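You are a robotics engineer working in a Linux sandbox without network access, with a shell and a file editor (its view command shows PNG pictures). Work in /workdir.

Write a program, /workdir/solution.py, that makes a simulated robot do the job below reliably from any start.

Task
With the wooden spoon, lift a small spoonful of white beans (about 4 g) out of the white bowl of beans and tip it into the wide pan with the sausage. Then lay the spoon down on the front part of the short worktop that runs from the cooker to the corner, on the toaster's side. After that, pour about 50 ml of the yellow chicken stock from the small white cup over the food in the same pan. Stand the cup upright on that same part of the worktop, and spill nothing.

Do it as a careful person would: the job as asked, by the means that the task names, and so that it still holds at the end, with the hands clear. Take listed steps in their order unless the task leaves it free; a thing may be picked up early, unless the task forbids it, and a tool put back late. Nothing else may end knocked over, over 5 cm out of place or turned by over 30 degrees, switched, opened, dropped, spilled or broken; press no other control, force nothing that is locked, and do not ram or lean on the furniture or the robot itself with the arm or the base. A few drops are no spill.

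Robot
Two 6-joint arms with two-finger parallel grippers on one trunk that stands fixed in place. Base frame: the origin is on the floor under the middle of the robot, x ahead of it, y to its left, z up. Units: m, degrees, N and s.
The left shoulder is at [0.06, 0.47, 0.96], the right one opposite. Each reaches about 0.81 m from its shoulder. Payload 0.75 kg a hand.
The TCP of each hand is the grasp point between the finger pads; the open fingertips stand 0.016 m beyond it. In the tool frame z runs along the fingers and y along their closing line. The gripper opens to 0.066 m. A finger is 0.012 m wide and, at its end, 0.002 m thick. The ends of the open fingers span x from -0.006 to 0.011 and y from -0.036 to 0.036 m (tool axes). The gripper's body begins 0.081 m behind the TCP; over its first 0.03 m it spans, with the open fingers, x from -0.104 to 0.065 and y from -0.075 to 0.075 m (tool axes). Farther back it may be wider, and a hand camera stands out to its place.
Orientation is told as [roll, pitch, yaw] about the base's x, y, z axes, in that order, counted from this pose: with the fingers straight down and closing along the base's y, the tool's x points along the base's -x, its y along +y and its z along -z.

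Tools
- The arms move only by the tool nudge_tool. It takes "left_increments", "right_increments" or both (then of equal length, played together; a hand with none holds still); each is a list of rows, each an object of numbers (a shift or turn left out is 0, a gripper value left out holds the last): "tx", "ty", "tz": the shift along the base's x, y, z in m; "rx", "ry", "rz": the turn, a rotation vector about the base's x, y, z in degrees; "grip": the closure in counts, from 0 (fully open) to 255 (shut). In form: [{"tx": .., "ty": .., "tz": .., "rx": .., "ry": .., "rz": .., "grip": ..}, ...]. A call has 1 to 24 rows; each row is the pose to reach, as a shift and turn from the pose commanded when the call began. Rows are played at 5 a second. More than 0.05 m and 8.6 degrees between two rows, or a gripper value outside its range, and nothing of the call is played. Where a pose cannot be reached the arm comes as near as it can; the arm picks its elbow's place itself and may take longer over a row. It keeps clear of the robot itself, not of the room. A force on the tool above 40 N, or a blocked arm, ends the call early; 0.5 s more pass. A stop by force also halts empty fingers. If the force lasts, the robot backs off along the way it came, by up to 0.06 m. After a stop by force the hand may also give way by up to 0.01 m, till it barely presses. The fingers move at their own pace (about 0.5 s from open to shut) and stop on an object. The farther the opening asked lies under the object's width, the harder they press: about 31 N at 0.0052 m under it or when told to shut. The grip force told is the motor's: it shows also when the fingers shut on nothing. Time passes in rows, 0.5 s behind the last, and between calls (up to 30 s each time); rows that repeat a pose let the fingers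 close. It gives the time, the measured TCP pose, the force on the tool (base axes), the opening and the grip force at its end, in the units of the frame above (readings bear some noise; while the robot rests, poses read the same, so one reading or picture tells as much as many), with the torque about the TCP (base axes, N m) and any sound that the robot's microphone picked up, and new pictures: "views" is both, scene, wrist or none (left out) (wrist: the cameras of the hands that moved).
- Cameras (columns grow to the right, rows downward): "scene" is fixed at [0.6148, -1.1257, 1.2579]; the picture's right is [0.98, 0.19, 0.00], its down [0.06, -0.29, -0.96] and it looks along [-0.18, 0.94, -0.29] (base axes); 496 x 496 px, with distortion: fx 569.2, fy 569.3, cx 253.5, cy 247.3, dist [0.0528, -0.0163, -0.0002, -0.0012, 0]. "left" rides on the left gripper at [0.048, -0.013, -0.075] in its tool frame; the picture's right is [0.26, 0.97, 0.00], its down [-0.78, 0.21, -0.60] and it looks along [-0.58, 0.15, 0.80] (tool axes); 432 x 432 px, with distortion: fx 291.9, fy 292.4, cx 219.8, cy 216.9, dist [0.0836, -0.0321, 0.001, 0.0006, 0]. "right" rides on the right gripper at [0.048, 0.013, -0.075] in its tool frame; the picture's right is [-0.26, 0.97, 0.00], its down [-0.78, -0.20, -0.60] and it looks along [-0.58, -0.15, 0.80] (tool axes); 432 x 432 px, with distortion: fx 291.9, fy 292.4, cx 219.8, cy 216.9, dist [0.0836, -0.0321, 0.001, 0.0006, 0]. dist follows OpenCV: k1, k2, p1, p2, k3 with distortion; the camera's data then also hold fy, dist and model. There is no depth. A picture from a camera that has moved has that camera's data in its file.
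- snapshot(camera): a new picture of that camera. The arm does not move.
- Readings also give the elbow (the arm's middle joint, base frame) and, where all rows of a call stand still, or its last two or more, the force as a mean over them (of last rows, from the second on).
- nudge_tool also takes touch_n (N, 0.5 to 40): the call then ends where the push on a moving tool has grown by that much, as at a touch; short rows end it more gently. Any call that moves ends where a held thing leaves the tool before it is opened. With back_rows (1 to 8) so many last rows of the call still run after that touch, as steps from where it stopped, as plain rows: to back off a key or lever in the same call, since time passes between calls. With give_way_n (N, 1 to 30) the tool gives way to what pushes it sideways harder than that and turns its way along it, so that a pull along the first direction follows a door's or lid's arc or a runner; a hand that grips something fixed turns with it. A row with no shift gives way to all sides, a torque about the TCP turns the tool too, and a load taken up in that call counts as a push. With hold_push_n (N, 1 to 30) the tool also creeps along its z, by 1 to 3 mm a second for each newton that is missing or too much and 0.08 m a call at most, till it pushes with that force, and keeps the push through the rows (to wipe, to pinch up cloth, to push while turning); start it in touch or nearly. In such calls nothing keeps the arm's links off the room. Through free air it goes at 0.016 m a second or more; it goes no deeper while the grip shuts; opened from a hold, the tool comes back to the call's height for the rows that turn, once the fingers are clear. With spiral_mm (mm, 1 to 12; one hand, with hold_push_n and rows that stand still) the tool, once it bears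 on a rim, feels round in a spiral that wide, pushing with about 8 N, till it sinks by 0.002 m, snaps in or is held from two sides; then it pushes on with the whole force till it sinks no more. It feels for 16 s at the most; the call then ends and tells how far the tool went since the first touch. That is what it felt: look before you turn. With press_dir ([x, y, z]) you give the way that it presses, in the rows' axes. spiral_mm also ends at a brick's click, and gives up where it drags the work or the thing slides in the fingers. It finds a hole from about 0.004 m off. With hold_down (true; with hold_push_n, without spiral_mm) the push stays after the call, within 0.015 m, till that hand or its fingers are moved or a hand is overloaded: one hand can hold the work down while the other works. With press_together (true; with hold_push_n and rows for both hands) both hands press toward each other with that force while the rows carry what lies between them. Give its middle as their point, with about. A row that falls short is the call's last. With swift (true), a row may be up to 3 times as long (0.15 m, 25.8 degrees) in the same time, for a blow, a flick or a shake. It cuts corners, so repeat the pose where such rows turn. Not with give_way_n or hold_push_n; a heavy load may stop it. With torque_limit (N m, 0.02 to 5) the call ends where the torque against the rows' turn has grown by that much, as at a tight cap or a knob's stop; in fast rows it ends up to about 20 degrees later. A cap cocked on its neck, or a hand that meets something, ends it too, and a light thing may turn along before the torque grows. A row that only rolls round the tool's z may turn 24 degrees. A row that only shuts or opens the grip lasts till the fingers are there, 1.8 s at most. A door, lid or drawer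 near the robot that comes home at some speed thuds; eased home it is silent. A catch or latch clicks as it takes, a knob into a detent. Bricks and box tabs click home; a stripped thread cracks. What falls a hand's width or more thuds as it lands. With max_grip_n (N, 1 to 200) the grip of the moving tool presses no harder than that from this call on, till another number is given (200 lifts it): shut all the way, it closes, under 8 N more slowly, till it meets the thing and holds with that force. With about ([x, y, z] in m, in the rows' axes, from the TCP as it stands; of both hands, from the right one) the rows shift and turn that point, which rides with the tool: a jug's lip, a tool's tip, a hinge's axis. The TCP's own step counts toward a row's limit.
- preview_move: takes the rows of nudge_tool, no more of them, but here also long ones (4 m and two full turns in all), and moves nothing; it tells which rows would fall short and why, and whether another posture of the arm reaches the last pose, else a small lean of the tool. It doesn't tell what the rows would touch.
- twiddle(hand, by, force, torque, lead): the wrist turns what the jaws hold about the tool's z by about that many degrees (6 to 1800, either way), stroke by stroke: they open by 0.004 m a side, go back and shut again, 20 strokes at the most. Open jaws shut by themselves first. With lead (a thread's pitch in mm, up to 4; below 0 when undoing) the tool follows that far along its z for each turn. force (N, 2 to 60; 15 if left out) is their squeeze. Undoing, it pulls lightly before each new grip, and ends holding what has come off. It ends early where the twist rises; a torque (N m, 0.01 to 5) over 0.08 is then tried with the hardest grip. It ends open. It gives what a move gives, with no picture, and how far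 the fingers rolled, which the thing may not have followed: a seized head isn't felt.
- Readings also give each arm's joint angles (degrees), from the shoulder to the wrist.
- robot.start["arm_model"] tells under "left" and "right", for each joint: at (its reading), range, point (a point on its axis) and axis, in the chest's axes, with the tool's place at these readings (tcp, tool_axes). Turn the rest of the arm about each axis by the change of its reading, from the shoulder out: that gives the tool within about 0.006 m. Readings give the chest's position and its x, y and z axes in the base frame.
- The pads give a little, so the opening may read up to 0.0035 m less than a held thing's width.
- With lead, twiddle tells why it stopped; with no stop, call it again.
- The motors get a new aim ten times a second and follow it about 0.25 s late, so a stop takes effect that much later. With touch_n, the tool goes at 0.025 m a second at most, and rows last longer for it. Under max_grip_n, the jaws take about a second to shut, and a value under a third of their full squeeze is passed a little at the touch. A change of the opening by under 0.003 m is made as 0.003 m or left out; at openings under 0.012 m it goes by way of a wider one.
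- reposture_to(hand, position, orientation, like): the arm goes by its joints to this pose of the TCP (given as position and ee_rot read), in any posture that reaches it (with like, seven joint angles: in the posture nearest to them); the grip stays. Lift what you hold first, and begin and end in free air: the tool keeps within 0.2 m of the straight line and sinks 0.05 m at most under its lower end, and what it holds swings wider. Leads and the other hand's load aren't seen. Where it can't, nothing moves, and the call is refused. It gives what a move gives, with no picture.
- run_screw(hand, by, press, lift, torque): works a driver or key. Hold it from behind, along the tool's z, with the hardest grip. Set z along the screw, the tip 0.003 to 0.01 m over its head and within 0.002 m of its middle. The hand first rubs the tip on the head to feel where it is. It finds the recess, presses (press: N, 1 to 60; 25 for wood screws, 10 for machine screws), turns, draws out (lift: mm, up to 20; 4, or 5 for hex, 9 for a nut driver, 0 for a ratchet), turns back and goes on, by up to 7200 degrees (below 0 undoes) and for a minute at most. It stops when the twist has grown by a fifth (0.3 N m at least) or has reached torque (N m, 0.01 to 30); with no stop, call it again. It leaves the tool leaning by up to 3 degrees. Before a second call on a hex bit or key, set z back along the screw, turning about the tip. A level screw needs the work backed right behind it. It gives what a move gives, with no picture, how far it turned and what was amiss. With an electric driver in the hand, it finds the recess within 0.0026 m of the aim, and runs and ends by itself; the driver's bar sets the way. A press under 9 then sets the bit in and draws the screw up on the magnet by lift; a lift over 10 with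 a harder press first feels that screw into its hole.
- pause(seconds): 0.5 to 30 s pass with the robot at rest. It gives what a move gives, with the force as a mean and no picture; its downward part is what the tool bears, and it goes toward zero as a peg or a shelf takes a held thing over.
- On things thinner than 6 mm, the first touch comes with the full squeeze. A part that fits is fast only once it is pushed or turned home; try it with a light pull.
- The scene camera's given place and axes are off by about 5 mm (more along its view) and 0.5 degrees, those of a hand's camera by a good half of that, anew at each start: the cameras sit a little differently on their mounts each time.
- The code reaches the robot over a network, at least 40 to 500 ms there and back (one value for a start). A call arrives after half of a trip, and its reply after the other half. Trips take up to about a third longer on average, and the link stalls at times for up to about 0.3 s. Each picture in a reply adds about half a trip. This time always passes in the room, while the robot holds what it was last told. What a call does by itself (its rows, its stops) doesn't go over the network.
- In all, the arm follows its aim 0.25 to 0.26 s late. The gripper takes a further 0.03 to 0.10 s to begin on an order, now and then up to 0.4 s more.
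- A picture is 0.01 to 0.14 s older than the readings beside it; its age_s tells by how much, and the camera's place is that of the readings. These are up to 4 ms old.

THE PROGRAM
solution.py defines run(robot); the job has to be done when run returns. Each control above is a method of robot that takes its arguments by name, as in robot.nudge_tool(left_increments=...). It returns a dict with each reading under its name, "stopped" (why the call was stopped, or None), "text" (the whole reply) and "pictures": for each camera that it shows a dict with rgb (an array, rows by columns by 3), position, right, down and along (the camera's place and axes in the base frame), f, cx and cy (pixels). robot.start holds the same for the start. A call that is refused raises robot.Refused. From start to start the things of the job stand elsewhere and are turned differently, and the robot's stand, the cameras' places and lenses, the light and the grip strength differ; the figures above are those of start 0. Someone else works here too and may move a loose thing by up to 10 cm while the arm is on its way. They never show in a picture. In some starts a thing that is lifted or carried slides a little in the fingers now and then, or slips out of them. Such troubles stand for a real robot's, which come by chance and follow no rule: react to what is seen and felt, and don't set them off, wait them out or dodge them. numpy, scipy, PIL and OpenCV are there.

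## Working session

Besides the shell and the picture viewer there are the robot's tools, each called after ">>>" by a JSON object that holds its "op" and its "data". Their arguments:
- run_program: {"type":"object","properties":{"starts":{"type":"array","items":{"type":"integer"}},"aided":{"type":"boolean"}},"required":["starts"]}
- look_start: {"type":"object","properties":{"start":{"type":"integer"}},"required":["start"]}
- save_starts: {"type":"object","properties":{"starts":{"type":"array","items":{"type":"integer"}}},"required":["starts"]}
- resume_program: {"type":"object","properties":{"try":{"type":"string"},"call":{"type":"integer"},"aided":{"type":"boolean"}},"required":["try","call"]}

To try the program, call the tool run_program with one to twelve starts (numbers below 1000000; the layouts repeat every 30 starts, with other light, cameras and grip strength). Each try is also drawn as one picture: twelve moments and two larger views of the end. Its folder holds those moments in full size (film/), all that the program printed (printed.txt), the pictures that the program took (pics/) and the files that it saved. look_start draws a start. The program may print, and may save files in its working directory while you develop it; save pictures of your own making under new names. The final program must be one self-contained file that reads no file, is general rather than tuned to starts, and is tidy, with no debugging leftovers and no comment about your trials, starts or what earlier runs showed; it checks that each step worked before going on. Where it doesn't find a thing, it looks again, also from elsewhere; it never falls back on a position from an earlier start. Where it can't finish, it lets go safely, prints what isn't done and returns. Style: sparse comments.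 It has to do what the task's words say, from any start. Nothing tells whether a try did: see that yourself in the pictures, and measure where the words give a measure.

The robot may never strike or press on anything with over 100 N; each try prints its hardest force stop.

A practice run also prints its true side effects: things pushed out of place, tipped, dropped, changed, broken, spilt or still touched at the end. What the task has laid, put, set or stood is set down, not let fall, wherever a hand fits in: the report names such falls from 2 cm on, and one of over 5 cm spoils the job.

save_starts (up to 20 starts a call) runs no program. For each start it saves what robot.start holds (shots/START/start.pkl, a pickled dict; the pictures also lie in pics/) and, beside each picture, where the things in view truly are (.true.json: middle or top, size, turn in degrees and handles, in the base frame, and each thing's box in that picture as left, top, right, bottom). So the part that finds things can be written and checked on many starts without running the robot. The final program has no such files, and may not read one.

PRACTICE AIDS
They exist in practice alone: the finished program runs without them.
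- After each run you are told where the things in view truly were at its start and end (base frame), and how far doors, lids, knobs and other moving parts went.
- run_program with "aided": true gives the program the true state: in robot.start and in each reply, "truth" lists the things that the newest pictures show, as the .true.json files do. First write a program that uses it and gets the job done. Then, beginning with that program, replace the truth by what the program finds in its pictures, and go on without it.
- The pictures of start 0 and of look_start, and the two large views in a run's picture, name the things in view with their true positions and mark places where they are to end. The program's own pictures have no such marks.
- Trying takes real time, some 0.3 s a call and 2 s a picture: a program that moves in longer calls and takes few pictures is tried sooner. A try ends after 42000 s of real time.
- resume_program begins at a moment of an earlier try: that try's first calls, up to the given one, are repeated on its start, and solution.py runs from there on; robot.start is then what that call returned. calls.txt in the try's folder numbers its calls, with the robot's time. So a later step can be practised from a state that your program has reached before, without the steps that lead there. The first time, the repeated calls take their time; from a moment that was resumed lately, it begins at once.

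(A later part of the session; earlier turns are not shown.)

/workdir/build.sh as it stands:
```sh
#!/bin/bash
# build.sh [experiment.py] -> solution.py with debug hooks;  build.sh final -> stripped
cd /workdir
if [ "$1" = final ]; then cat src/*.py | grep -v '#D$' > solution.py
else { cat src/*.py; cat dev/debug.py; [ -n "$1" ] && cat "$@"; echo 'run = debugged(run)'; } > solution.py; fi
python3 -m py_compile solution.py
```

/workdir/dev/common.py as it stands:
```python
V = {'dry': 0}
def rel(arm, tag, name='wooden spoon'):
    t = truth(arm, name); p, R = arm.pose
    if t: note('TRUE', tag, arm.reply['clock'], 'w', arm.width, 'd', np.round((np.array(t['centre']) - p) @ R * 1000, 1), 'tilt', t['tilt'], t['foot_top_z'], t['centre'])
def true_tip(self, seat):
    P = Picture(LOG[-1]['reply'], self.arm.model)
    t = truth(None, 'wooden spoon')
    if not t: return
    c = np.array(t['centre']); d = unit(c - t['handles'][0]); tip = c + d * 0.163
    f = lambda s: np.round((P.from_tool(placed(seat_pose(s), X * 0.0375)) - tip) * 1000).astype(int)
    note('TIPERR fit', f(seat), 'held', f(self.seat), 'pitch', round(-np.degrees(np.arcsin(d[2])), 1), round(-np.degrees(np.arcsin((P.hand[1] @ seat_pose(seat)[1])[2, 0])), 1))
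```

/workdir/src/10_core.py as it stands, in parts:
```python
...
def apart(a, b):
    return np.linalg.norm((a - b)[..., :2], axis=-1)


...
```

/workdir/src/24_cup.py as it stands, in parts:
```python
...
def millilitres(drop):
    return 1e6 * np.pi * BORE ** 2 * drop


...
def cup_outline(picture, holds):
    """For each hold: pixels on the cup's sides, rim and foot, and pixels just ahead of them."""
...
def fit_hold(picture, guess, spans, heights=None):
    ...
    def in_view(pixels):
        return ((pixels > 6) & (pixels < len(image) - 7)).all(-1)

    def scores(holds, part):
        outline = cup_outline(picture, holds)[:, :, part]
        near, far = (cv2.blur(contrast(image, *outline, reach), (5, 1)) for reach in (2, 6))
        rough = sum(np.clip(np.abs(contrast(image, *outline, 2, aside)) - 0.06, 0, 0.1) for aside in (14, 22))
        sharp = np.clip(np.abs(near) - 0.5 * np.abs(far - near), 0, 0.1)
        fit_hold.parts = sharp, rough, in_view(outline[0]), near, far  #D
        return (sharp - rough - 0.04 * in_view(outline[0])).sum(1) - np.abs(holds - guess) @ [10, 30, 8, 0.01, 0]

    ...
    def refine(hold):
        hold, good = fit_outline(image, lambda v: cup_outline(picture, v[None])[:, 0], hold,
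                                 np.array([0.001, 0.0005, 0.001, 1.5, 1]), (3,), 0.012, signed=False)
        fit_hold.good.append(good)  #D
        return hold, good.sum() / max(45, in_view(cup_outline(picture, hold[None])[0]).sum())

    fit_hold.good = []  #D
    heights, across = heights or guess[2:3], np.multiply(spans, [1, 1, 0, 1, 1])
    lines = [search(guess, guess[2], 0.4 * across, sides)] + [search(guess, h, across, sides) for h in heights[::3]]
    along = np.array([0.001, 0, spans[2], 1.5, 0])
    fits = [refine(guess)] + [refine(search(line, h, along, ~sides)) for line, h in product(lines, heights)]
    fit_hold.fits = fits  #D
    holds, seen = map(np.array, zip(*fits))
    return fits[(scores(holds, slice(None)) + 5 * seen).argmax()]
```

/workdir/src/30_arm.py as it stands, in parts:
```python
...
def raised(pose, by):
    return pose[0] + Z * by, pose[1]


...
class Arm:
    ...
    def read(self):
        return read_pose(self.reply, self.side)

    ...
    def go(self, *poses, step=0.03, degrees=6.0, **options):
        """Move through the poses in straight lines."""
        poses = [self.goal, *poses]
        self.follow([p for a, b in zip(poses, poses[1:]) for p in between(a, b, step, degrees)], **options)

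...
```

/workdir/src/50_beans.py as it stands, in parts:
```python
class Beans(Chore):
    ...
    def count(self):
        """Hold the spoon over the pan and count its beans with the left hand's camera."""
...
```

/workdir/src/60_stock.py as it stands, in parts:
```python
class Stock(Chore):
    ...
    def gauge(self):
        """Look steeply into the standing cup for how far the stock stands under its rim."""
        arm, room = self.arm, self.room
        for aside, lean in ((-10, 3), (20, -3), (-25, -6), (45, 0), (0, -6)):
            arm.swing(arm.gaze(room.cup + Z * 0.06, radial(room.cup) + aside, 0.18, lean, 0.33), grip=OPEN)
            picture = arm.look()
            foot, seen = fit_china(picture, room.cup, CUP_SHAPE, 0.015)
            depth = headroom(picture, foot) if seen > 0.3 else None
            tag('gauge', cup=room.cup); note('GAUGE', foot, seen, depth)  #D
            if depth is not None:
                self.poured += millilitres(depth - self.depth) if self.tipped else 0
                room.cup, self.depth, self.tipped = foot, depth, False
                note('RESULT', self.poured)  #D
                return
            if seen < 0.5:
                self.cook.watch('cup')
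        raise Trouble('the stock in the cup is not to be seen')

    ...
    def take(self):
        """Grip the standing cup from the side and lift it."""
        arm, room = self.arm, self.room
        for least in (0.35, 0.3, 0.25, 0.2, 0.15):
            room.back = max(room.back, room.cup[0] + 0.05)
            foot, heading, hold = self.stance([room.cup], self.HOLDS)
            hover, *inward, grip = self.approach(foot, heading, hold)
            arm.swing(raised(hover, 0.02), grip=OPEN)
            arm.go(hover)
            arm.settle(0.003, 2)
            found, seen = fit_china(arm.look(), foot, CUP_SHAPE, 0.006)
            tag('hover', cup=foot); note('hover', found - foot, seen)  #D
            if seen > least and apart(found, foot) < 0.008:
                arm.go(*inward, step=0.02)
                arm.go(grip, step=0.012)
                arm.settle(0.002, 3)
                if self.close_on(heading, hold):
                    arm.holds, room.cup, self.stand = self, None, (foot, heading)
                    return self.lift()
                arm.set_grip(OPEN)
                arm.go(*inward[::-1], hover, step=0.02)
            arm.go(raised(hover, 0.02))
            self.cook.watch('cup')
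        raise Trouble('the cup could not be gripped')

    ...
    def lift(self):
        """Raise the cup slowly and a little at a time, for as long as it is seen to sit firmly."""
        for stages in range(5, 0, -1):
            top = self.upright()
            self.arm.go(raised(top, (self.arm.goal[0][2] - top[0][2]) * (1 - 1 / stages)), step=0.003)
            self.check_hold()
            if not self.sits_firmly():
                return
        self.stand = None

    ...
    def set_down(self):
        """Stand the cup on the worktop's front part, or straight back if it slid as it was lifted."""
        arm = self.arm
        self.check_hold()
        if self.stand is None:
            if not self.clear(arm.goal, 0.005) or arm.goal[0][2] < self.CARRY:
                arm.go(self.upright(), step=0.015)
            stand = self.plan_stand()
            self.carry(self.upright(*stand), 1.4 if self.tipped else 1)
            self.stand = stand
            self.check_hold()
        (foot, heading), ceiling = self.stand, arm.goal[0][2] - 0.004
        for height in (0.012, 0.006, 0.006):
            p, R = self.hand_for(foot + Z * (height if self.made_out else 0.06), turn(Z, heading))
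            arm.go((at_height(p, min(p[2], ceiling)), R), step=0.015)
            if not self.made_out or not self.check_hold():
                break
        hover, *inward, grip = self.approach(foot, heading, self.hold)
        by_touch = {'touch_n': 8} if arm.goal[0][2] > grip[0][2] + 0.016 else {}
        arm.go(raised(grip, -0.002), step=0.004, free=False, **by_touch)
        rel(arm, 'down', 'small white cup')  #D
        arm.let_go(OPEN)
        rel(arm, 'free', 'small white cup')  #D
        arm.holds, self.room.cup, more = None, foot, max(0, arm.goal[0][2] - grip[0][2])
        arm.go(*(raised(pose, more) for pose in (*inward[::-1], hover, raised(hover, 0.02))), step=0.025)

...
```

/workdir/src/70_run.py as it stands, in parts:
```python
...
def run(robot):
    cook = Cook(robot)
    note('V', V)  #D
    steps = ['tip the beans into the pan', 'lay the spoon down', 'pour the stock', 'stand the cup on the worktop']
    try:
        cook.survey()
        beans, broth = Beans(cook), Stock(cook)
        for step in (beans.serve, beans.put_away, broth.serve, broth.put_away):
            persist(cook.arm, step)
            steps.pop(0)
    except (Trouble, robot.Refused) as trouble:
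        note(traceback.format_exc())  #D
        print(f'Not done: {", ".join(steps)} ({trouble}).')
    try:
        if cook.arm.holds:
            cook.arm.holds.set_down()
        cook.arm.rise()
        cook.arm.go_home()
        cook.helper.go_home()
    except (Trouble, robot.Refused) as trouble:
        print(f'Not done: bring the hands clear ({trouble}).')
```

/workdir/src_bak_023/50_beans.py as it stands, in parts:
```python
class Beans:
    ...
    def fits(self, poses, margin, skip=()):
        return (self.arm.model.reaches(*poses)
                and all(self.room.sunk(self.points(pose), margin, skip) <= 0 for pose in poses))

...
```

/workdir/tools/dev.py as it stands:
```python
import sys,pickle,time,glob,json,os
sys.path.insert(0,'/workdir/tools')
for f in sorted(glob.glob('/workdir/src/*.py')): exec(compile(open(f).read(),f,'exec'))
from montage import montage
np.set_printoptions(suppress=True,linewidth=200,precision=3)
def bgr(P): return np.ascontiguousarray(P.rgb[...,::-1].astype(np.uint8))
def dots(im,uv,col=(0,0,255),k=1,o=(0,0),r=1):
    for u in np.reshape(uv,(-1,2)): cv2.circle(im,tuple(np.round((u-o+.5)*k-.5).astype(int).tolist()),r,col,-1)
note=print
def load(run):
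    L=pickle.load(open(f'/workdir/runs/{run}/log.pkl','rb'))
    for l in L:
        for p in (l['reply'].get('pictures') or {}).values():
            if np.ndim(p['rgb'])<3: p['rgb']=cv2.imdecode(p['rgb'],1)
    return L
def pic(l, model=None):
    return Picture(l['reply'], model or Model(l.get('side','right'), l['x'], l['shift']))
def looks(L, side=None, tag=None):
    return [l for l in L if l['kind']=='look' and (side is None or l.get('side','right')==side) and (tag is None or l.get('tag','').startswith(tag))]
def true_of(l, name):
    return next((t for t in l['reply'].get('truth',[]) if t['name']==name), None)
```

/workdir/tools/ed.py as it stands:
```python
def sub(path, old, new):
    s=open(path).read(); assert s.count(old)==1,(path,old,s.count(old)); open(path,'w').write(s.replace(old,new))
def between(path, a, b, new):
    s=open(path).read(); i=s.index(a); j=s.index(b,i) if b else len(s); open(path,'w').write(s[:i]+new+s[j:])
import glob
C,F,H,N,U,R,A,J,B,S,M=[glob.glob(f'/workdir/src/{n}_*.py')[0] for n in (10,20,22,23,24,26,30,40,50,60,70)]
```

```bash
cd /workdir && cat src/50_beans.py
```

```text
class Beans(Chore):
    """Spooning from the bowl."""

    WANTED = 4  # a bean weighs a gram
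    LEVER, LEAN = 0.11, 20
    CARRY, RIM = 1.04, TOP + BOWL_HEIGHT
    TIP = head_rim(0.0)
    SHAPE = np.vstack([head_rim(np.radians(np.arange(0, 360, 30))), [0, 0, -0.008],
                       box(np.linspace(HEAD_LENGTH / 2 - SPOON_LENGTH, -0.04, 18), (-0.005, 0.005), -0.005)])

    def __init__(self, cook):
        super().__init__(cook)
        self.seat = self.level = None
        self.load, self.steepest = 0, 46
        self.tipped = self.askew = False

    def holding(self, point, heading, pitch=0, roll=0, part=np.zeros(3), seat=None):
        """The hand's pose that puts this part of the spoon at the point."""
        at, axes = seat_pose(self.seat if seat is None else seat)
        R = turn(Z, heading) @ turn(Y, pitch) @ turn(X, roll)
        return point - R @ part - R @ axes.T @ at, R @ axes.T

    def points(self, pose):
        return placed(pose, np.vstack([hand_shape(0.012), placed(seat_pose(self.seat), self.SHAPE)]))

    def gauge(self):
        """Find the bowl and how high the beans lie in it."""
        arm, room = self.arm, self.room
        for aside in (55, -40, 30):
            first = self.cook.watch('bowl')
            arm.swing(arm.gaze(room.bowl + Z * 0.05, radial(room.bowl) + aside, 0.2, -3))
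            self.level = bean_level([first, arm.look()], room.bowl)
            if self.level is not None:
                return
        raise Trouble('the beans are not to be seen')

    def plan_pinch(self):
        """The seat and the opening with which the fingers have room round the lying handle."""
        head, way = self.room.spoon
        skip = ['spoon', 'bowl'] if head[2] > self.RIM else ['spoon']
        seats = [np.array([lever, 0, 0.01, 0, 0, roll]) for lever in np.arange(0.07, 0.175, 0.01) for roll in range(-30, 31, 10)]
        seats.sort(key=lambda seat: abs(seat[0] - self.LEVER) + abs(seat[5]) / 450)
        for margin, tried in ((0.012, 5), (0.006, 25), (0.002, None)):
            for seat, opening in product(seats[:tried], (0.04, 0.024)):
                grip = self.holding(head - Z * 0.006, bearing(way), seat=seat)
                if (self.room.sunk(placed(grip, hand_shape(opening)), margin, skip) <= 0
                        and self.arm.model.reaches(grip, raised(grip, 0.11), spare=0)):
                    note('pinch', margin, seat, opening)  #D
                    return seat, opening
        raise Trouble('there is no room for the fingers at the spoon')

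    def close_in(self):
        """Bring the open fingers round the handle, looking on the way; tells whether the spoon stayed put."""
        arm, room = self.arm, self.room
        self.seat, opening = self.plan_pinch()
        for height in (0.11, 0.07, 0.025):
            head, way = room.spoon
            if height < 0.07 and opening < 0.04:
                arm.set_grip(counts_for(opening))
            pose = self.holding(head + Z * (height - 0.006), bearing(way))
            arm.swing(pose, grip=counts_for(0.04)) if height > 0.1 else arm.go(pose)
            arm.settle(0.003, 1)
            picture = arm.look()
            found, shift = find_spoon(picture, self.cook.tint), handle_shift(picture, self.cook.tint, head, way)
            tag('spoon'); note('spoon', height, found and found[0] - head, shift)  #D
            if found is None and shift is None:
                return False
            room.spoon = found or (head + shift, way)
            if np.linalg.norm(room.spoon[0] - head) > 0.01:
                return False
        grip = self.holding(room.spoon[0] - Z * 0.006, bearing(room.spoon[1]))
        arm.go(raised(grip, 0.008), step=0.012)
        arm.settle(0.0015, 2)
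        arm.go(grip, step=0.004, free=False)
        return True

    def take(self):
        """Pinch the lying handle and lift the spoon."""
        arm, room = self.arm, self.room
        for _ in range(5):
            self.cook.watch('spoon')
            if self.close_in():
                opening = arm.width
                if 0.006 < arm.set_grip(SHUT) < 0.014:
                    (p, R), across, room.spoon = raised(arm.goal, 0.01), np.cross(Z, room.spoon[1]), None
                    arm.holds, self.load = self, 0
                    free = ((p + across * d, R) for d in (0, 0.01, -0.01, 0.02, -0.02))
                    p, R = next((pose for pose in free if self.fits([pose], 0.008)), (p, R))
                    arm.go((p, R), (at_height(p, self.CARRY + 0.015), R), step=0.015)
                    self.check_seat(True)
                    return
                arm.set_grip(counts_for(opening))
            arm.rise()
        raise Trouble('the spoon could not be gripped')

    def check_seat(self, anew=False, picture=None):
        """Look how the spoon sits in the fingers; tells whether it has slid."""
        seat, seen = fit_seat(picture or self.arm.look(), self.cook.tint, self.seat)
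        tag('seat', seat=self.seat, bowl=self.room.bowl, pan=self.room.pan, at=traceback.extract_stack()[-2].name); note('seat', anew, seat, seen, self.arm.width); true_tip(self, seat)  #D
        self.askew = seen < 0.5 or abs(seat[5] - self.seat[5]) > (16 if anew or picture else 25) or self.arm.width < 0.0045
        slid = seen >= 0.5 and (anew or (np.abs(seat - self.seat)[2:4] > [0.003, 2.5]).any())
        if slid:
            self.seat = np.r_[self.seat[:2], seat[2:4], self.seat[4:]]
        return slid

    def sits_well(self, within=8):
        lever, _, depth, lean, _, roll = self.seat
        return (not self.askew and self.arm.width > 0.0053 and depth < 0.005
                and (lever, roll) == (self.LEVER, 0) and abs(lean - self.LEAN) < within)

    def sight_bowl(self):
        """Look past the spoon's handle whether the bowl is still in its place, else find it from higher up."""
        arm, room = self.arm, self.room
        for distance in (0.19, 0.26, 0.28, 0.3, 0.26, 0.3):
            ways = product((0, -10, -20, -30)[:1 if self.load else 4], (0, 0.03, 0.06), (70, 55, 40, 85, 20, 0))
            views = ((room.bowl + Z * BOWL_HEIGHT - X * back, self.holding(Z, heading, pitch)[1]) for pitch, back, heading in ways)
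            poses = ((target - R @ arm.sight(distance, 0.15), R) for target, R in views)
            self.carry(next((pose for pose in poses if self.fits([pose], 0.012)), arm.goal))
            picture = arm.look()
            found, seen = fit_china(picture, room.bowl, BOWL_SHAPE, 0.012)
            tag('bowl', bowl=room.bowl); note('bowl', distance, found - room.bowl, seen)  #D
            found = found if seen > 0.25 else find_bowl(picture, self.cook.tint, 0.3)
            if found is not None:
                moved, room.bowl = apart(found, room.bowl), found
                if moved < 0.005:
                    self.check_seat(picture=picture)
                    return
        raise Trouble('the bowl is not to be seen')

    def plan_rest(self, seat):
        """Where the spoon can lie across the bowl's rim: the middle of its head, and its heading."""
        bowl = self.room.bowl
        for margin in (0.02, 0.012, 0.006, 0.002):
            for heading, aside in product(sorted(range(-130, 141, 5), key=lambda h: abs(h - 65)), (0.005, 0.015, 0.03)):
                head = at_height(bowl + level(heading) * 0.12 + level(heading + 90) * aside * np.sign(heading), self.RIM + 0.007)
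                poses = [self.holding(head + Z * h, heading, seat=s) for h in (0, 0.035) for s in (self.seat, seat)]
                if self.fits(poses[:1], margin, ['bowl']) and self.arm.model.reaches(*poses):
                    note('rest', margin, heading, aside)  #D
                    return head, heading
        raise Trouble('there is no room to rest the spoon on the bowl')

    def reseat(self):
        """Rest the spoon across the bowl and take its handle deep between the fingers."""
        arm = self.arm
        seat = np.array([self.LEVER, 0, 0.001, self.LEAN, 0, 0])
        head, heading = self.plan_rest(seat)
        self.carry(self.holding(head + Z * 0.035, heading))
        self.check_seat()
        arm.go(self.holding(head + Z * 0.008, heading), step=0.015)
        arm.settle(0.0015, 2)
        arm.go(self.holding(head, heading), step=0.004, free=False)
        arm.set_grip(200)
        if abs(self.seat[0] - self.LEVER) > 0.005 or self.seat[5]:
            arm.set_grip(175)
        self.seat = seat
        arm.go(self.holding(head - Z * 0.002, heading), step=0.006, degrees=4)
        arm.settle(0.0015, 2)
        arm.set_grip(SHUT)
        arm.go(self.holding(head + Z * 0.035, heading), step=0.012)
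        self.check_seat(True)

    def dig(self, heading, keys):
        """Poses for the spoon's tip at so far past the bowl's middle, so high and so steep."""
        return [self.holding(at_height(self.room.bowl + level(heading) * u, z), heading, min(pitch, self.steepest),
                             part=self.TIP) for u, z, pitch in keys]

    def stroke(self, size):
        """The tip slides in along the spoon's own line, since a push from the side turns it in the fingers."""
        top, low = self.level, max(self.level - 0.013 - 0.002 * size, TOP + 0.014)
        under, end = top - low - 0.021, min(0.034 + 0.004 * size, 0.038)
        return ((-0.027, top + 0.014, 46), (under, (top + 2 * low) / 3 + 0.003, 42), ((under + end) / 2, low, 36),
                (end, low + 0.003, 31), (end + 0.002, top, 21), (end, top + 0.025, 10), (end, self.RIM + 0.02, 3))

    def rocking(self, heading):
        spot = at_height(self.room.bowl - level(heading) * 0.005, self.RIM + 0.022)
        return [self.holding(spot, heading, 5, roll) for roll in (10, -10, 0)]

    def over_bowl(self, heading):
        return self.holding(at_height(self.room.bowl, self.CARRY - 0.01), heading)

    def hover(self):
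        """Bring the level spoon over the bowl, in a heading that leaves room for the work there; tells that heading."""
        keys = (*self.stroke(6), (0.01, self.RIM - 0.004, 34))
        for margin, self.steepest in ((0.02, 46), (0.008, 46), (0.004, 42), (0.001, 38), (-0.004, 35)):
            for heading in sorted(range(-120, 131, 5), key=lambda h: abs(h - 60)):
                if self.fits([*self.dig(heading, keys), *self.rocking(heading), self.over_bowl(heading)], margin, ['bowl']):
                    note('HOVER', margin, self.steepest, heading)  #D
                    self.carry(self.over_bowl(heading))
                    return heading
        raise Trouble('there is no room to spoon from the bowl')

    def scoop(self, heading, size):
        arm, keys = self.arm, self.stroke(size)
        arm.go(*self.dig(heading, keys[:1]), step=0.015, degrees=5)
        if self.check_seat():
            arm.go(*self.dig(heading, keys[:1]))
        arm.settle(0.0015, 2)
        self.load = self.WANTED
        arm.go(*self.dig(heading, keys[1:]), step=0.005, degrees=2.5, free=False)
        self.check_seat()

    def shed(self, heading, pitch):
        """Rock and dip the spoon over the bowl, so that loose beans fall back."""
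        rocking = [pose for pose in self.rocking(heading) if self.arm.model.reaches(pose, spare=-2)]
        self.arm.go(*rocking, *self.dig(heading, [(0.02, self.RIM + 0.01, pitch / 2)]), step=0.012, degrees=5)
        dips = self.dig(heading, [(0.01, self.RIM - 0.004, dip) for dip in np.arange(pitch, pitch / 2, -2)])
        self.arm.go(*[next((dip for dip in dips if self.arm.model.reaches(dip, spare=-2)), dips[-1])] * 3, step=0.01, degrees=3)
        self.arm.go(*self.dig(heading, [(0.03, self.RIM + 0.02, 0)]), self.over_bowl(heading), step=0.012, degrees=5)
        if self.check_seat():
            self.arm.go(self.over_bowl(heading), step=0.012, degrees=5)

    def empty(self):
        """Turn the spoon over in the bowl, so that all beans on it run back."""
        if not self.load:
            return
        heading = self.hover()
        for margin, (pitch, roll), side in product((0.012, 0.004), ((50, 55), (35, 65), (60, 35), (62, 0), (50, 0)), (1, -1)):
            poses = [self.holding(at_height(self.room.bowl, self.CARRY - 0.01 - 0.03 * s) - level(heading) * 0.012 * s,
                                  heading, pitch * s, side * roll * s) for s in np.linspace(0, 1, 7)]
            if self.fits(poses, margin, ['bowl']):
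                note('EMPTY', margin, pitch, side * roll)  #D
                self.arm.go(*poses, poses[-1], degrees=5)
                self.arm.go(*poses[::-1], degrees=8)
                self.load = 0
                return
        raise Trouble('there is no room to empty the spoon')

    def station(self):
        """The place over the pan, as near its middle as the level spoon gets, where the beans are counted."""
        out = radial(self.room.pan)
        for back in np.arange(0.02, 0.2, 0.01):
            spot = at_height(self.room.pan - level(out) * back, self.CARRY)
            if self.arm.model.reaches(self.holding(spot, out), spare=3):
                return spot
        raise Trouble('the pan is out of reach')

    def plan_tip(self, station):
        """Poses that turn the spoon over, low above the food."""
        pan, plans = self.room.pan, []
        out, shares = radial(pan), np.linspace(0.125, 1, 8)
        for aside, pitch, side in product((0, 20, 40), (0, 15, 30), (1, -1)):
            for back in np.arange(0, 0.111, 0.01):
                way = at_height(pan - level(out) * back, 0.97) - station
                poses = [self.holding(station + way * s, out - side * aside * s, pitch * s, side * 70 * s) for s in shares]
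                poses = [raised(pose, max(0, self.room.sunk(self.points(pose), 0.018))) for pose in poses]
                heads = np.array([placed(pose, seat_pose(self.seat)[0]) for pose in poses[3:]])
                if self.arm.model.reaches(*poses) and apart(heads, pan).max() < 0.125:
                    plans.append((heads[:, 2].mean() + 0.5 * apart(heads, pan).mean() + 0.0002 * aside, poses))
                    plans[-1] += ((aside, pitch, side, back, heads[:, 2].mean()),)  #D
                    break
        if not plans:
            raise Trouble('the pan is out of reach')
        note('TIP', np.round(min(plans, key=lambda plan: plan[0])[2], 2).tolist())  #D
        return min(plans, key=lambda plan: plan[0])[1]

    def overlook(self, spot):
        """The left hand's pose for a view down on the spoon's head."""
        for lean in range(45, 75, 5):
            R = aim(radial(spot, 'left'), lean) @ turn(Z, 140)
            pose = at_height(spot, self.CARRY) - R @ self.helper.sight(0.25, 0.6), R
            if self.helper.model.reaches(pose):
                return pose
        raise Trouble('no view of the spoon is in reach')

    def to_station(self):
        spot = self.station()
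        self.carry(self.holding(spot, radial(spot)))

    def count(self):
        """Hold the spoon over the pan and count its beans with the left hand's camera."""
        for aside in (0, 0.03, -0.03):
            self.helper.swing(self.overlook(self.station() + X * aside))
            self.to_station()
            at, axes = seat_pose(self.seat)
            dish = find_dish(self.helper.look(), placed(self.arm.pose, at), self.arm.pose[1] @ axes)
            tag('count', D=0.001, S=0, head=placed(self.arm.pose, at), R=self.arm.pose[1] @ axes, pan=self.room.pan)  #D
            if dish is not None:
                self.load = round(count_beans(dish))
                return
        raise Trouble('the beans on the spoon are not to be seen')

    def mend_grip(self):
        """Seat the spoon anew; where it has rolled or is not made out, lay it down and pick it up first."""
        self.empty()
        if self.askew:
            note('RESET')  #D
            self.set_down()
            self.take()
            self.sight_bowl()
        self.reseat()

    def fill(self):
        """Spoon till the load is right; a load that is a little too large gets one steeper dip first."""
        size, scoops, trim = 0, 0, False
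        for _ in range(30):
            self.sight_bowl()
            trim = not trim and 0 < self.load - self.WANTED <= 2 and self.sits_well(12)
            if not trim and not self.sits_well():
                self.mend_grip()
            elif not trim and self.load > 1:
                self.empty()
            heading = self.hover()
            if not trim:
                self.scoop(heading, size)
            if self.sits_well(14):
                self.shed(heading, 35 if trim else 30)
            if not self.sits_well(14):
                self.empty()
                continue
            self.count()
            note('COUNT', not trim, round(size * 10), 35 if trim else 30, self.load)  #D
            scoops += not trim
            if abs(self.load - self.WANTED) <= (0 if scoops < 4 else 1 if scoops < 18 else 2):
                return
            if not trim:
                size = np.clip(size + np.clip((self.WANTED + 0.5 - self.load) / 3, -1, 1), -3, 6)
        raise Trouble('no spoonful of the right size could be had')

    def tip(self):
        """Turn the spoon over in the pan, and again if beans are seen to stay on it."""
        full = self.load
        for _ in range(2):
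            while self.cook.pan_moved():
                self.to_station()
            start, poses = self.arm.goal, self.plan_tip(self.station())
            self.tipped = True
            self.arm.go(*poses, *poses[-1:] * 3, step=0.015, degrees=5)
            self.load = 0
            self.arm.go(*poses[::-1], start, degrees=8)
            self.count()
            if not self.load:
                return
        self.tipped = self.load < full
        if self.load > 1:
            raise Trouble('beans stay on the spoon')

    def serve(self):
        """Bring a spoonful of beans from the bowl into the pan."""
        if self.tipped:
            return
        if self.arm.holds is None:
            self.gauge()
            self.take()
        self.fill()
        self.tip()

    def put_away(self):
        """Lay the spoon down, and look that it lies on the worktop's front part."""
        for _ in range(3):
            if self.arm.holds:
                self.set_down()
            self.cook.locate('spoon')
            head, way = self.room.spoon
            note('LAID', head, way)  #D
            if head[2] < self.RIM and self.room.on_front(head + way * (HEAD_LENGTH - SPOON_LENGTH) / 2):
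                return
            self.take()
        raise Trouble('the spoon does not lie in its place')

    def set_down(self):
        """Lay the spoon on a free spot of the worktop's front part."""
        arm, room = self.arm, self.room
        self.empty()
        self.check_seat()
        spots = Grid(room.front + 0.045, room.front + 0.23, room.side - 0.41, room.side - 0.165, 0.015).points(TOP + 0.008)
        spots = sorted(spots.reshape(-1, 3), key=lambda s: apart(s, np.array([room.front + 0.06, room.side - 0.28, 0])))
        for margin, heading, spot in product((0.025, 0.012, 0.005, 0.001), (90, 80, 100, 65), spots):
            head = spot + level(heading) * (SPOON_LENGTH - HEAD_LENGTH) / 2
            pose = self.holding(head, heading)
            if (self.fits([pose, raised(pose, self.CARRY - TOP)], margin) and self.points(pose)[:, 0].min() > room.front - 0.03
                    and room.sunk(placed(pose, hand_shape(0.024)), margin / 2) <= 0):
                break
        else:
            raise Trouble('there is no room for the spoon on the worktop')
        self.carry(self.holding(at_height(head, self.CARRY), heading))
        arm.go(self.holding(head + Z * 0.04, heading), step=0.02)
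        self.check_seat()
        pose = self.holding(head, heading)
        pose = raised(pose, TOP - placed(pose, hand_shape(0.01))[:, 2].min())
        arm.go(raised(pose, 0.008), step=0.012)
        arm.settle(0.0015, 2)
        arm.go(pose, step=0.004, free=False)
        arm.let_go(counts_for(0.024))
        arm.holds, room.spoon = None, (at_height(head, TOP + HEAD_HEIGHT), level(heading))
        arm.go(raised(pose, 0.12), step=0.02)
```

```bash
cd /workdir && cp -r src src_bak_034 && cat > /tmp/e1.py <<'EOF'
exec(open('tools/ed.py').read())
sub(U, """        return hold, good.sum() / max(45, in_view(cup_outline(picture, hold[None])[0]).sum())
""", """        visible = max(45, in_view(cup_outline(picture, hold[None])[0]).sum())
        return hold, good.sum() / visible, good[~sides].reshape(2, -1).mean(1).max()
""")
sub(U, """    holds, seen = map(np.array, zip(*fits))
    return fits[(scores(holds, slice(None)) + 5 * seen).argmax()]
""", """    holds, seen, end_seen = map(np.array, zip(*fits))
    return fits[(scores(holds, slice(None)) + 5 * (seen + end_seen)).argmax()][:2]
""")
sub(S, """        arm.go(raised(grip, -0.002), step=0.004, free=False, **by_touch)
""", """        arm.go(raised(grip, min(-0.002, ceiling - grip[0][2])), step=0.004, free=False, **by_touch)
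""")
sub(S, "(1 - 1 / stages)), step=0.003)", "(1 - 1 / stages)), step=0.004)")
sub(S, "apart(found, foot) < 0.008:", "apart(found, foot) < 0.003 / least:")
sub(S, """                self.poured += millilitres(depth - self.depth) if self.tipped else 0
""", """                gone = millilitres(depth - (self.depth or depth))
                if self.tipped:
                    self.poured += gone
                elif gone > 3:
                    print(f'About {gone:.0f} ml of stock were spilt.')
""")
sub(B, """        self.load, self.steepest = 0, 46
        self.tipped = self.askew = False
""", """        self.load, self.served, self.steepest, self.askew = 0, 0, 46, False
""")
sub(B, """            self.tipped = True
""", """            self.served = full
""")
sub(B, """            self.count()
            if not self.load:
                return
        self.tipped = self.load < full
""", """            self.count()
            self.served = max(0, full - self.load)
            if not self.load:
                return
""")
sub(B, """        if self.tipped:
            return
""", """        if self.served:
            return
""")
sub(M, """            steps.pop(0)
""", """            steps.pop(0)
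        print(f'{beans.served} beans and {broth.poured:.0f} ml of stock went into the pan.')
""")
EOF
python3 /tmp/e1.py && grep -n "tipped" src/50_beans.py dev/*.py; ./build.sh dev/common.py && time OMP_NUM_THREADS=1 python3 tools/dry.py 'range(30)' '[0]' SETBACK 2>&1 | tail -15
```

```text
dev/e10.py:20:    cook.helper.look(); tag('tipped')
30 runs 0 bad; rows 1043.0 calls 172.0
real	0m25.726s
user	0m49.404s
sys	0m0.265s
```

```bash
cd /workdir && cat dev/debug.py dev/common.py; cat tools/brief.py; cat tools/ends.py; ls runs | tail -30
```

```text
import pickle, traceback
LOG, NOTES = [], open('notes.txt', 'w')
np.set_printoptions(suppress=True, linewidth=200, precision=4)
def log(kind, reply, **extra):
    LOG.append(dict(kind=kind, reply=dict(reply), **extra))
def note(*a):
    n = sum(l['kind'] in ('move', 'look', 'pause') for l in LOG)
    print(f'[{n}]', *a, file=NOTES, flush=True)
def truth(arm, name):
    for l in LOG[::-1]:
        for t in l['reply'].get('truth', []):
            if t['name'] == name: return t
def debugged(f):
    def run(robot):
        log('start', robot.start)
        try: f(robot)
        except Exception: note(traceback.format_exc()); print('CRASH', traceback.format_exc()[-120:])
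        finally:
            for l in LOG:
                if l['reply'].get('pictures'):
                    l['reply']['pictures'] = {k: {**p, 'rgb': cv2.imencode('.jpg', np.asarray(p['rgb'], np.uint8), [cv2.IMWRITE_JPEG_QUALITY, 97, cv2.IMWRITE_JPEG_SAMPLING_FACTOR, cv2.IMWRITE_JPEG_SAMPLING_FACTOR_444])[1]} for k, p in l['reply']['pictures'].items()}
            pickle.dump(LOG, open('log.pkl', 'wb'))
    return run
def tag(name, **extra):
    LOG[-1].update(tag=name, **extra)
V = {'dry': 0}
def rel(arm, tag, name='wooden spoon'):
    t = truth(arm, name); p, R = arm.pose
    if t: note('TRUE', tag, arm.reply['clock'], 'w', arm.width, 'd', np.round((np.array(t['centre']) - p) @ R * 1000, 1), 'tilt', t['tilt'], t['foot_top_z'], t['centre'])
def true_tip(self, seat):
    P = Picture(LOG[-1]['reply'], self.arm.model)
    t = truth(None, 'wooden spoon')
    if not t: return
    c = np.array(t['centre']); d = unit(c - t['handles'][0]); tip = c + d * 0.163
    f = lambda s: np.round((P.from_tool(placed(seat_pose(s), X * 0.0375)) - tip) * 1000).astype(int)
    note('TIPERR fit', f(seat), 'held', f(self.seat), 'pitch', round(-np.degrees(np.arcsin(d[2])), 1), round(-np.degrees(np.arcsin((P.hand[1] @ seat_pose(seat)[1])[2, 0])), 1))
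import sys,re,glob,os,time
for run in [r for a in sys.argv[1:] for r in sorted(glob.glob(f'/workdir/runs/{a}*'))]:
    out=[]
    if not os.path.exists(run+'/notes.txt'): continue
    for l in open(run+'/notes.txt'):
        if not l.startswith('[') or '   err' in l: continue
        n=l[1:l.index(']')]; b=re.sub(r'np.float\d+','',l[l.index(']')+2:].strip()); v=[float(x) for x in re.findall(r'-?\d+\.?\d*(?:e-?\d+)?',b)]
        if b.startswith('V '): out.append(re.sub(r"[ ']",'',b[2:]))
        elif b.startswith('COUNT'): out.append((f'D{v[0]:.0f}' if 'True' in b else '')+f's{v[1]:.0f}={v[2]:.0f}')
        elif b.startswith('rest'): out.append('R')
        elif b.startswith('TIP '): out.append('TIP')
        elif b.startswith('LAID'): out.append('LAID')
        elif b.startswith('PLAN'): out.append(f'pour{v[0]:.0f}off{v[1]*1000:.0f}')
        elif b.startswith('RESULT') and v[0]: out.append(f'{v[0]:.1f}ml')
        elif b.startswith(('SETBACK','Trace','RESET')): out.append(f'<{n} {b.replace("SETBACK ","").replace("(right hand): the held thing","")[:30]}>')
    print(os.path.basename(run),f"{(os.path.getmtime(run+'/notes.txt')-os.path.getmtime(run+'/solution.py'))/60:.0f}min",' '.join(out))
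exec(open('/workdir/tools/dev.py').read())
ims=[];lab=[]
for run in [r for a in sys.argv[1:] for r in sorted(glob.glob(f'/workdir/runs/{a}*'))]:
    if not os.path.exists(run+'/log.pkl'): continue
    L=pickle.load(open(run+'/log.pkl','rb')); g=[l for l in L if l.get('tag')=='gauge']
    if not g: continue
    l=g[-1]; p=l['reply']['pictures']['right']; p['rgb']=cv2.imdecode(p['rgb'],1); ims.append(bgr(pic(l))[30:230,115:315]); lab.append(os.path.basename(run)[9:])
montage(ims,'/workdir/view/b.png',min(8,len(ims)) if len(ims)<9 else 6,1.0,lab)
031_start129
031_start130
031_start131
031_start132
031_start133
031_start143
032_start124
032_start132
032_start134
032_start137
032_start138
032_start139
032_start140
032_start141
032_start142
032_start144
032_start146
032_start147
033_start0
033_start132
033_start137
033_start141
033_start3
033_start9
034_start0
034_start132
034_start141
034_start147
034_start3
034_start9
```

```bash
cd /workdir && ./build.sh final && wc solution.py && (python3 -m pyflakes solution.py || true) && grep -nE "\b(note|tag|rel|log|true_tip|truth|traceback|pickle|open)\(|V\[" solution.py | grep -v "np.log" ; grep -n "#" solution.py; awk 'length>130' solution.py | wc -l; awk 'length>120' solution.py | wc -l; python3 - <<'EOF'
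import ast,builtins,re
src=open('/workdir/solution.py').read()
t=ast.parse(src)
defs={n.name for n in ast.walk(t) if isinstance(n,(ast.FunctionDef,ast.ClassDef))}
stores={n.id for n in ast.walk(t) if isinstance(n,ast.Name) and isinstance(n.ctx,ast.Store)}
args={a.arg for n in ast.walk(t) if isinstance(n,ast.arguments) for a in n.args+n.kwonlyargs+[x for x in (n.vararg,n.kwarg) if x]}
imps={a.asname or a.name for n in ast.walk(t) if isinstance(n,(ast.Import,ast.ImportFrom)) for a in n.names}
loads={n.id for n in ast.walk(t) if isinstance(n,ast.Name) and isinstance(n.ctx,ast.Load)}
attrs={n.attr for n in ast.walk(t) if isinstance(n,ast.Attribute) and isinstance(n.ctx,ast.Load)}
sattrs={n.attr for n in ast.walk(t) if isinstance(n,ast.Attribute) and isinstance(n.ctx,ast.Store)}
print('undefined',loads-defs-stores-args-imps-set(dir(builtins))-{'trouble'})
print('unused defs',defs-loads-attrs)
print('unused names',stores-loads-attrs)
print('unused attrs',sattrs-attrs)
EOF
```

```text
 1730 10133 82848 solution.py
20:# Narrower than the joints' ranges: a stretched elbow reads false forces and a straight wrist flips.
78:# ---------------------------------------------------------------- kinematics
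101:    # joints 2 to 6 (degrees), camera tilt (degrees), tool shift and height of the stand (m)
126:# ---------------------------------------------------------------- pictures
267:# ---------------------------------------------------------------- calibration
374:# ---------------------------------------------------------------- finding things
529:# ---------------------------------------------------------------- the spoon in the hand
624:# ---------------------------------------------------------------- the cup
724:# ---------------------------------------------------------------- keeping clear
787:# ---------------------------------------------------------------- moving
944:# ---------------------------------------------------------------- the job
1063:    WANTED = 4  # a bean weighs a gram
1436:    WANTED, SLACK, LAG = 50, 8, 2.5  # ml; the lag has not yet run out when the cup comes up again
1438:    # The grip is low, so that a cup that slides down still has wall between the fingers.
1441:    LEAST_LEAN = 42  # a steeper hand cannot pour, but can fetch the cup to a freer place
2
21
undefined set()
unused defs set()
unused names {'_'}
unused attrs set()
python3.13: No module named pyflakes
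```

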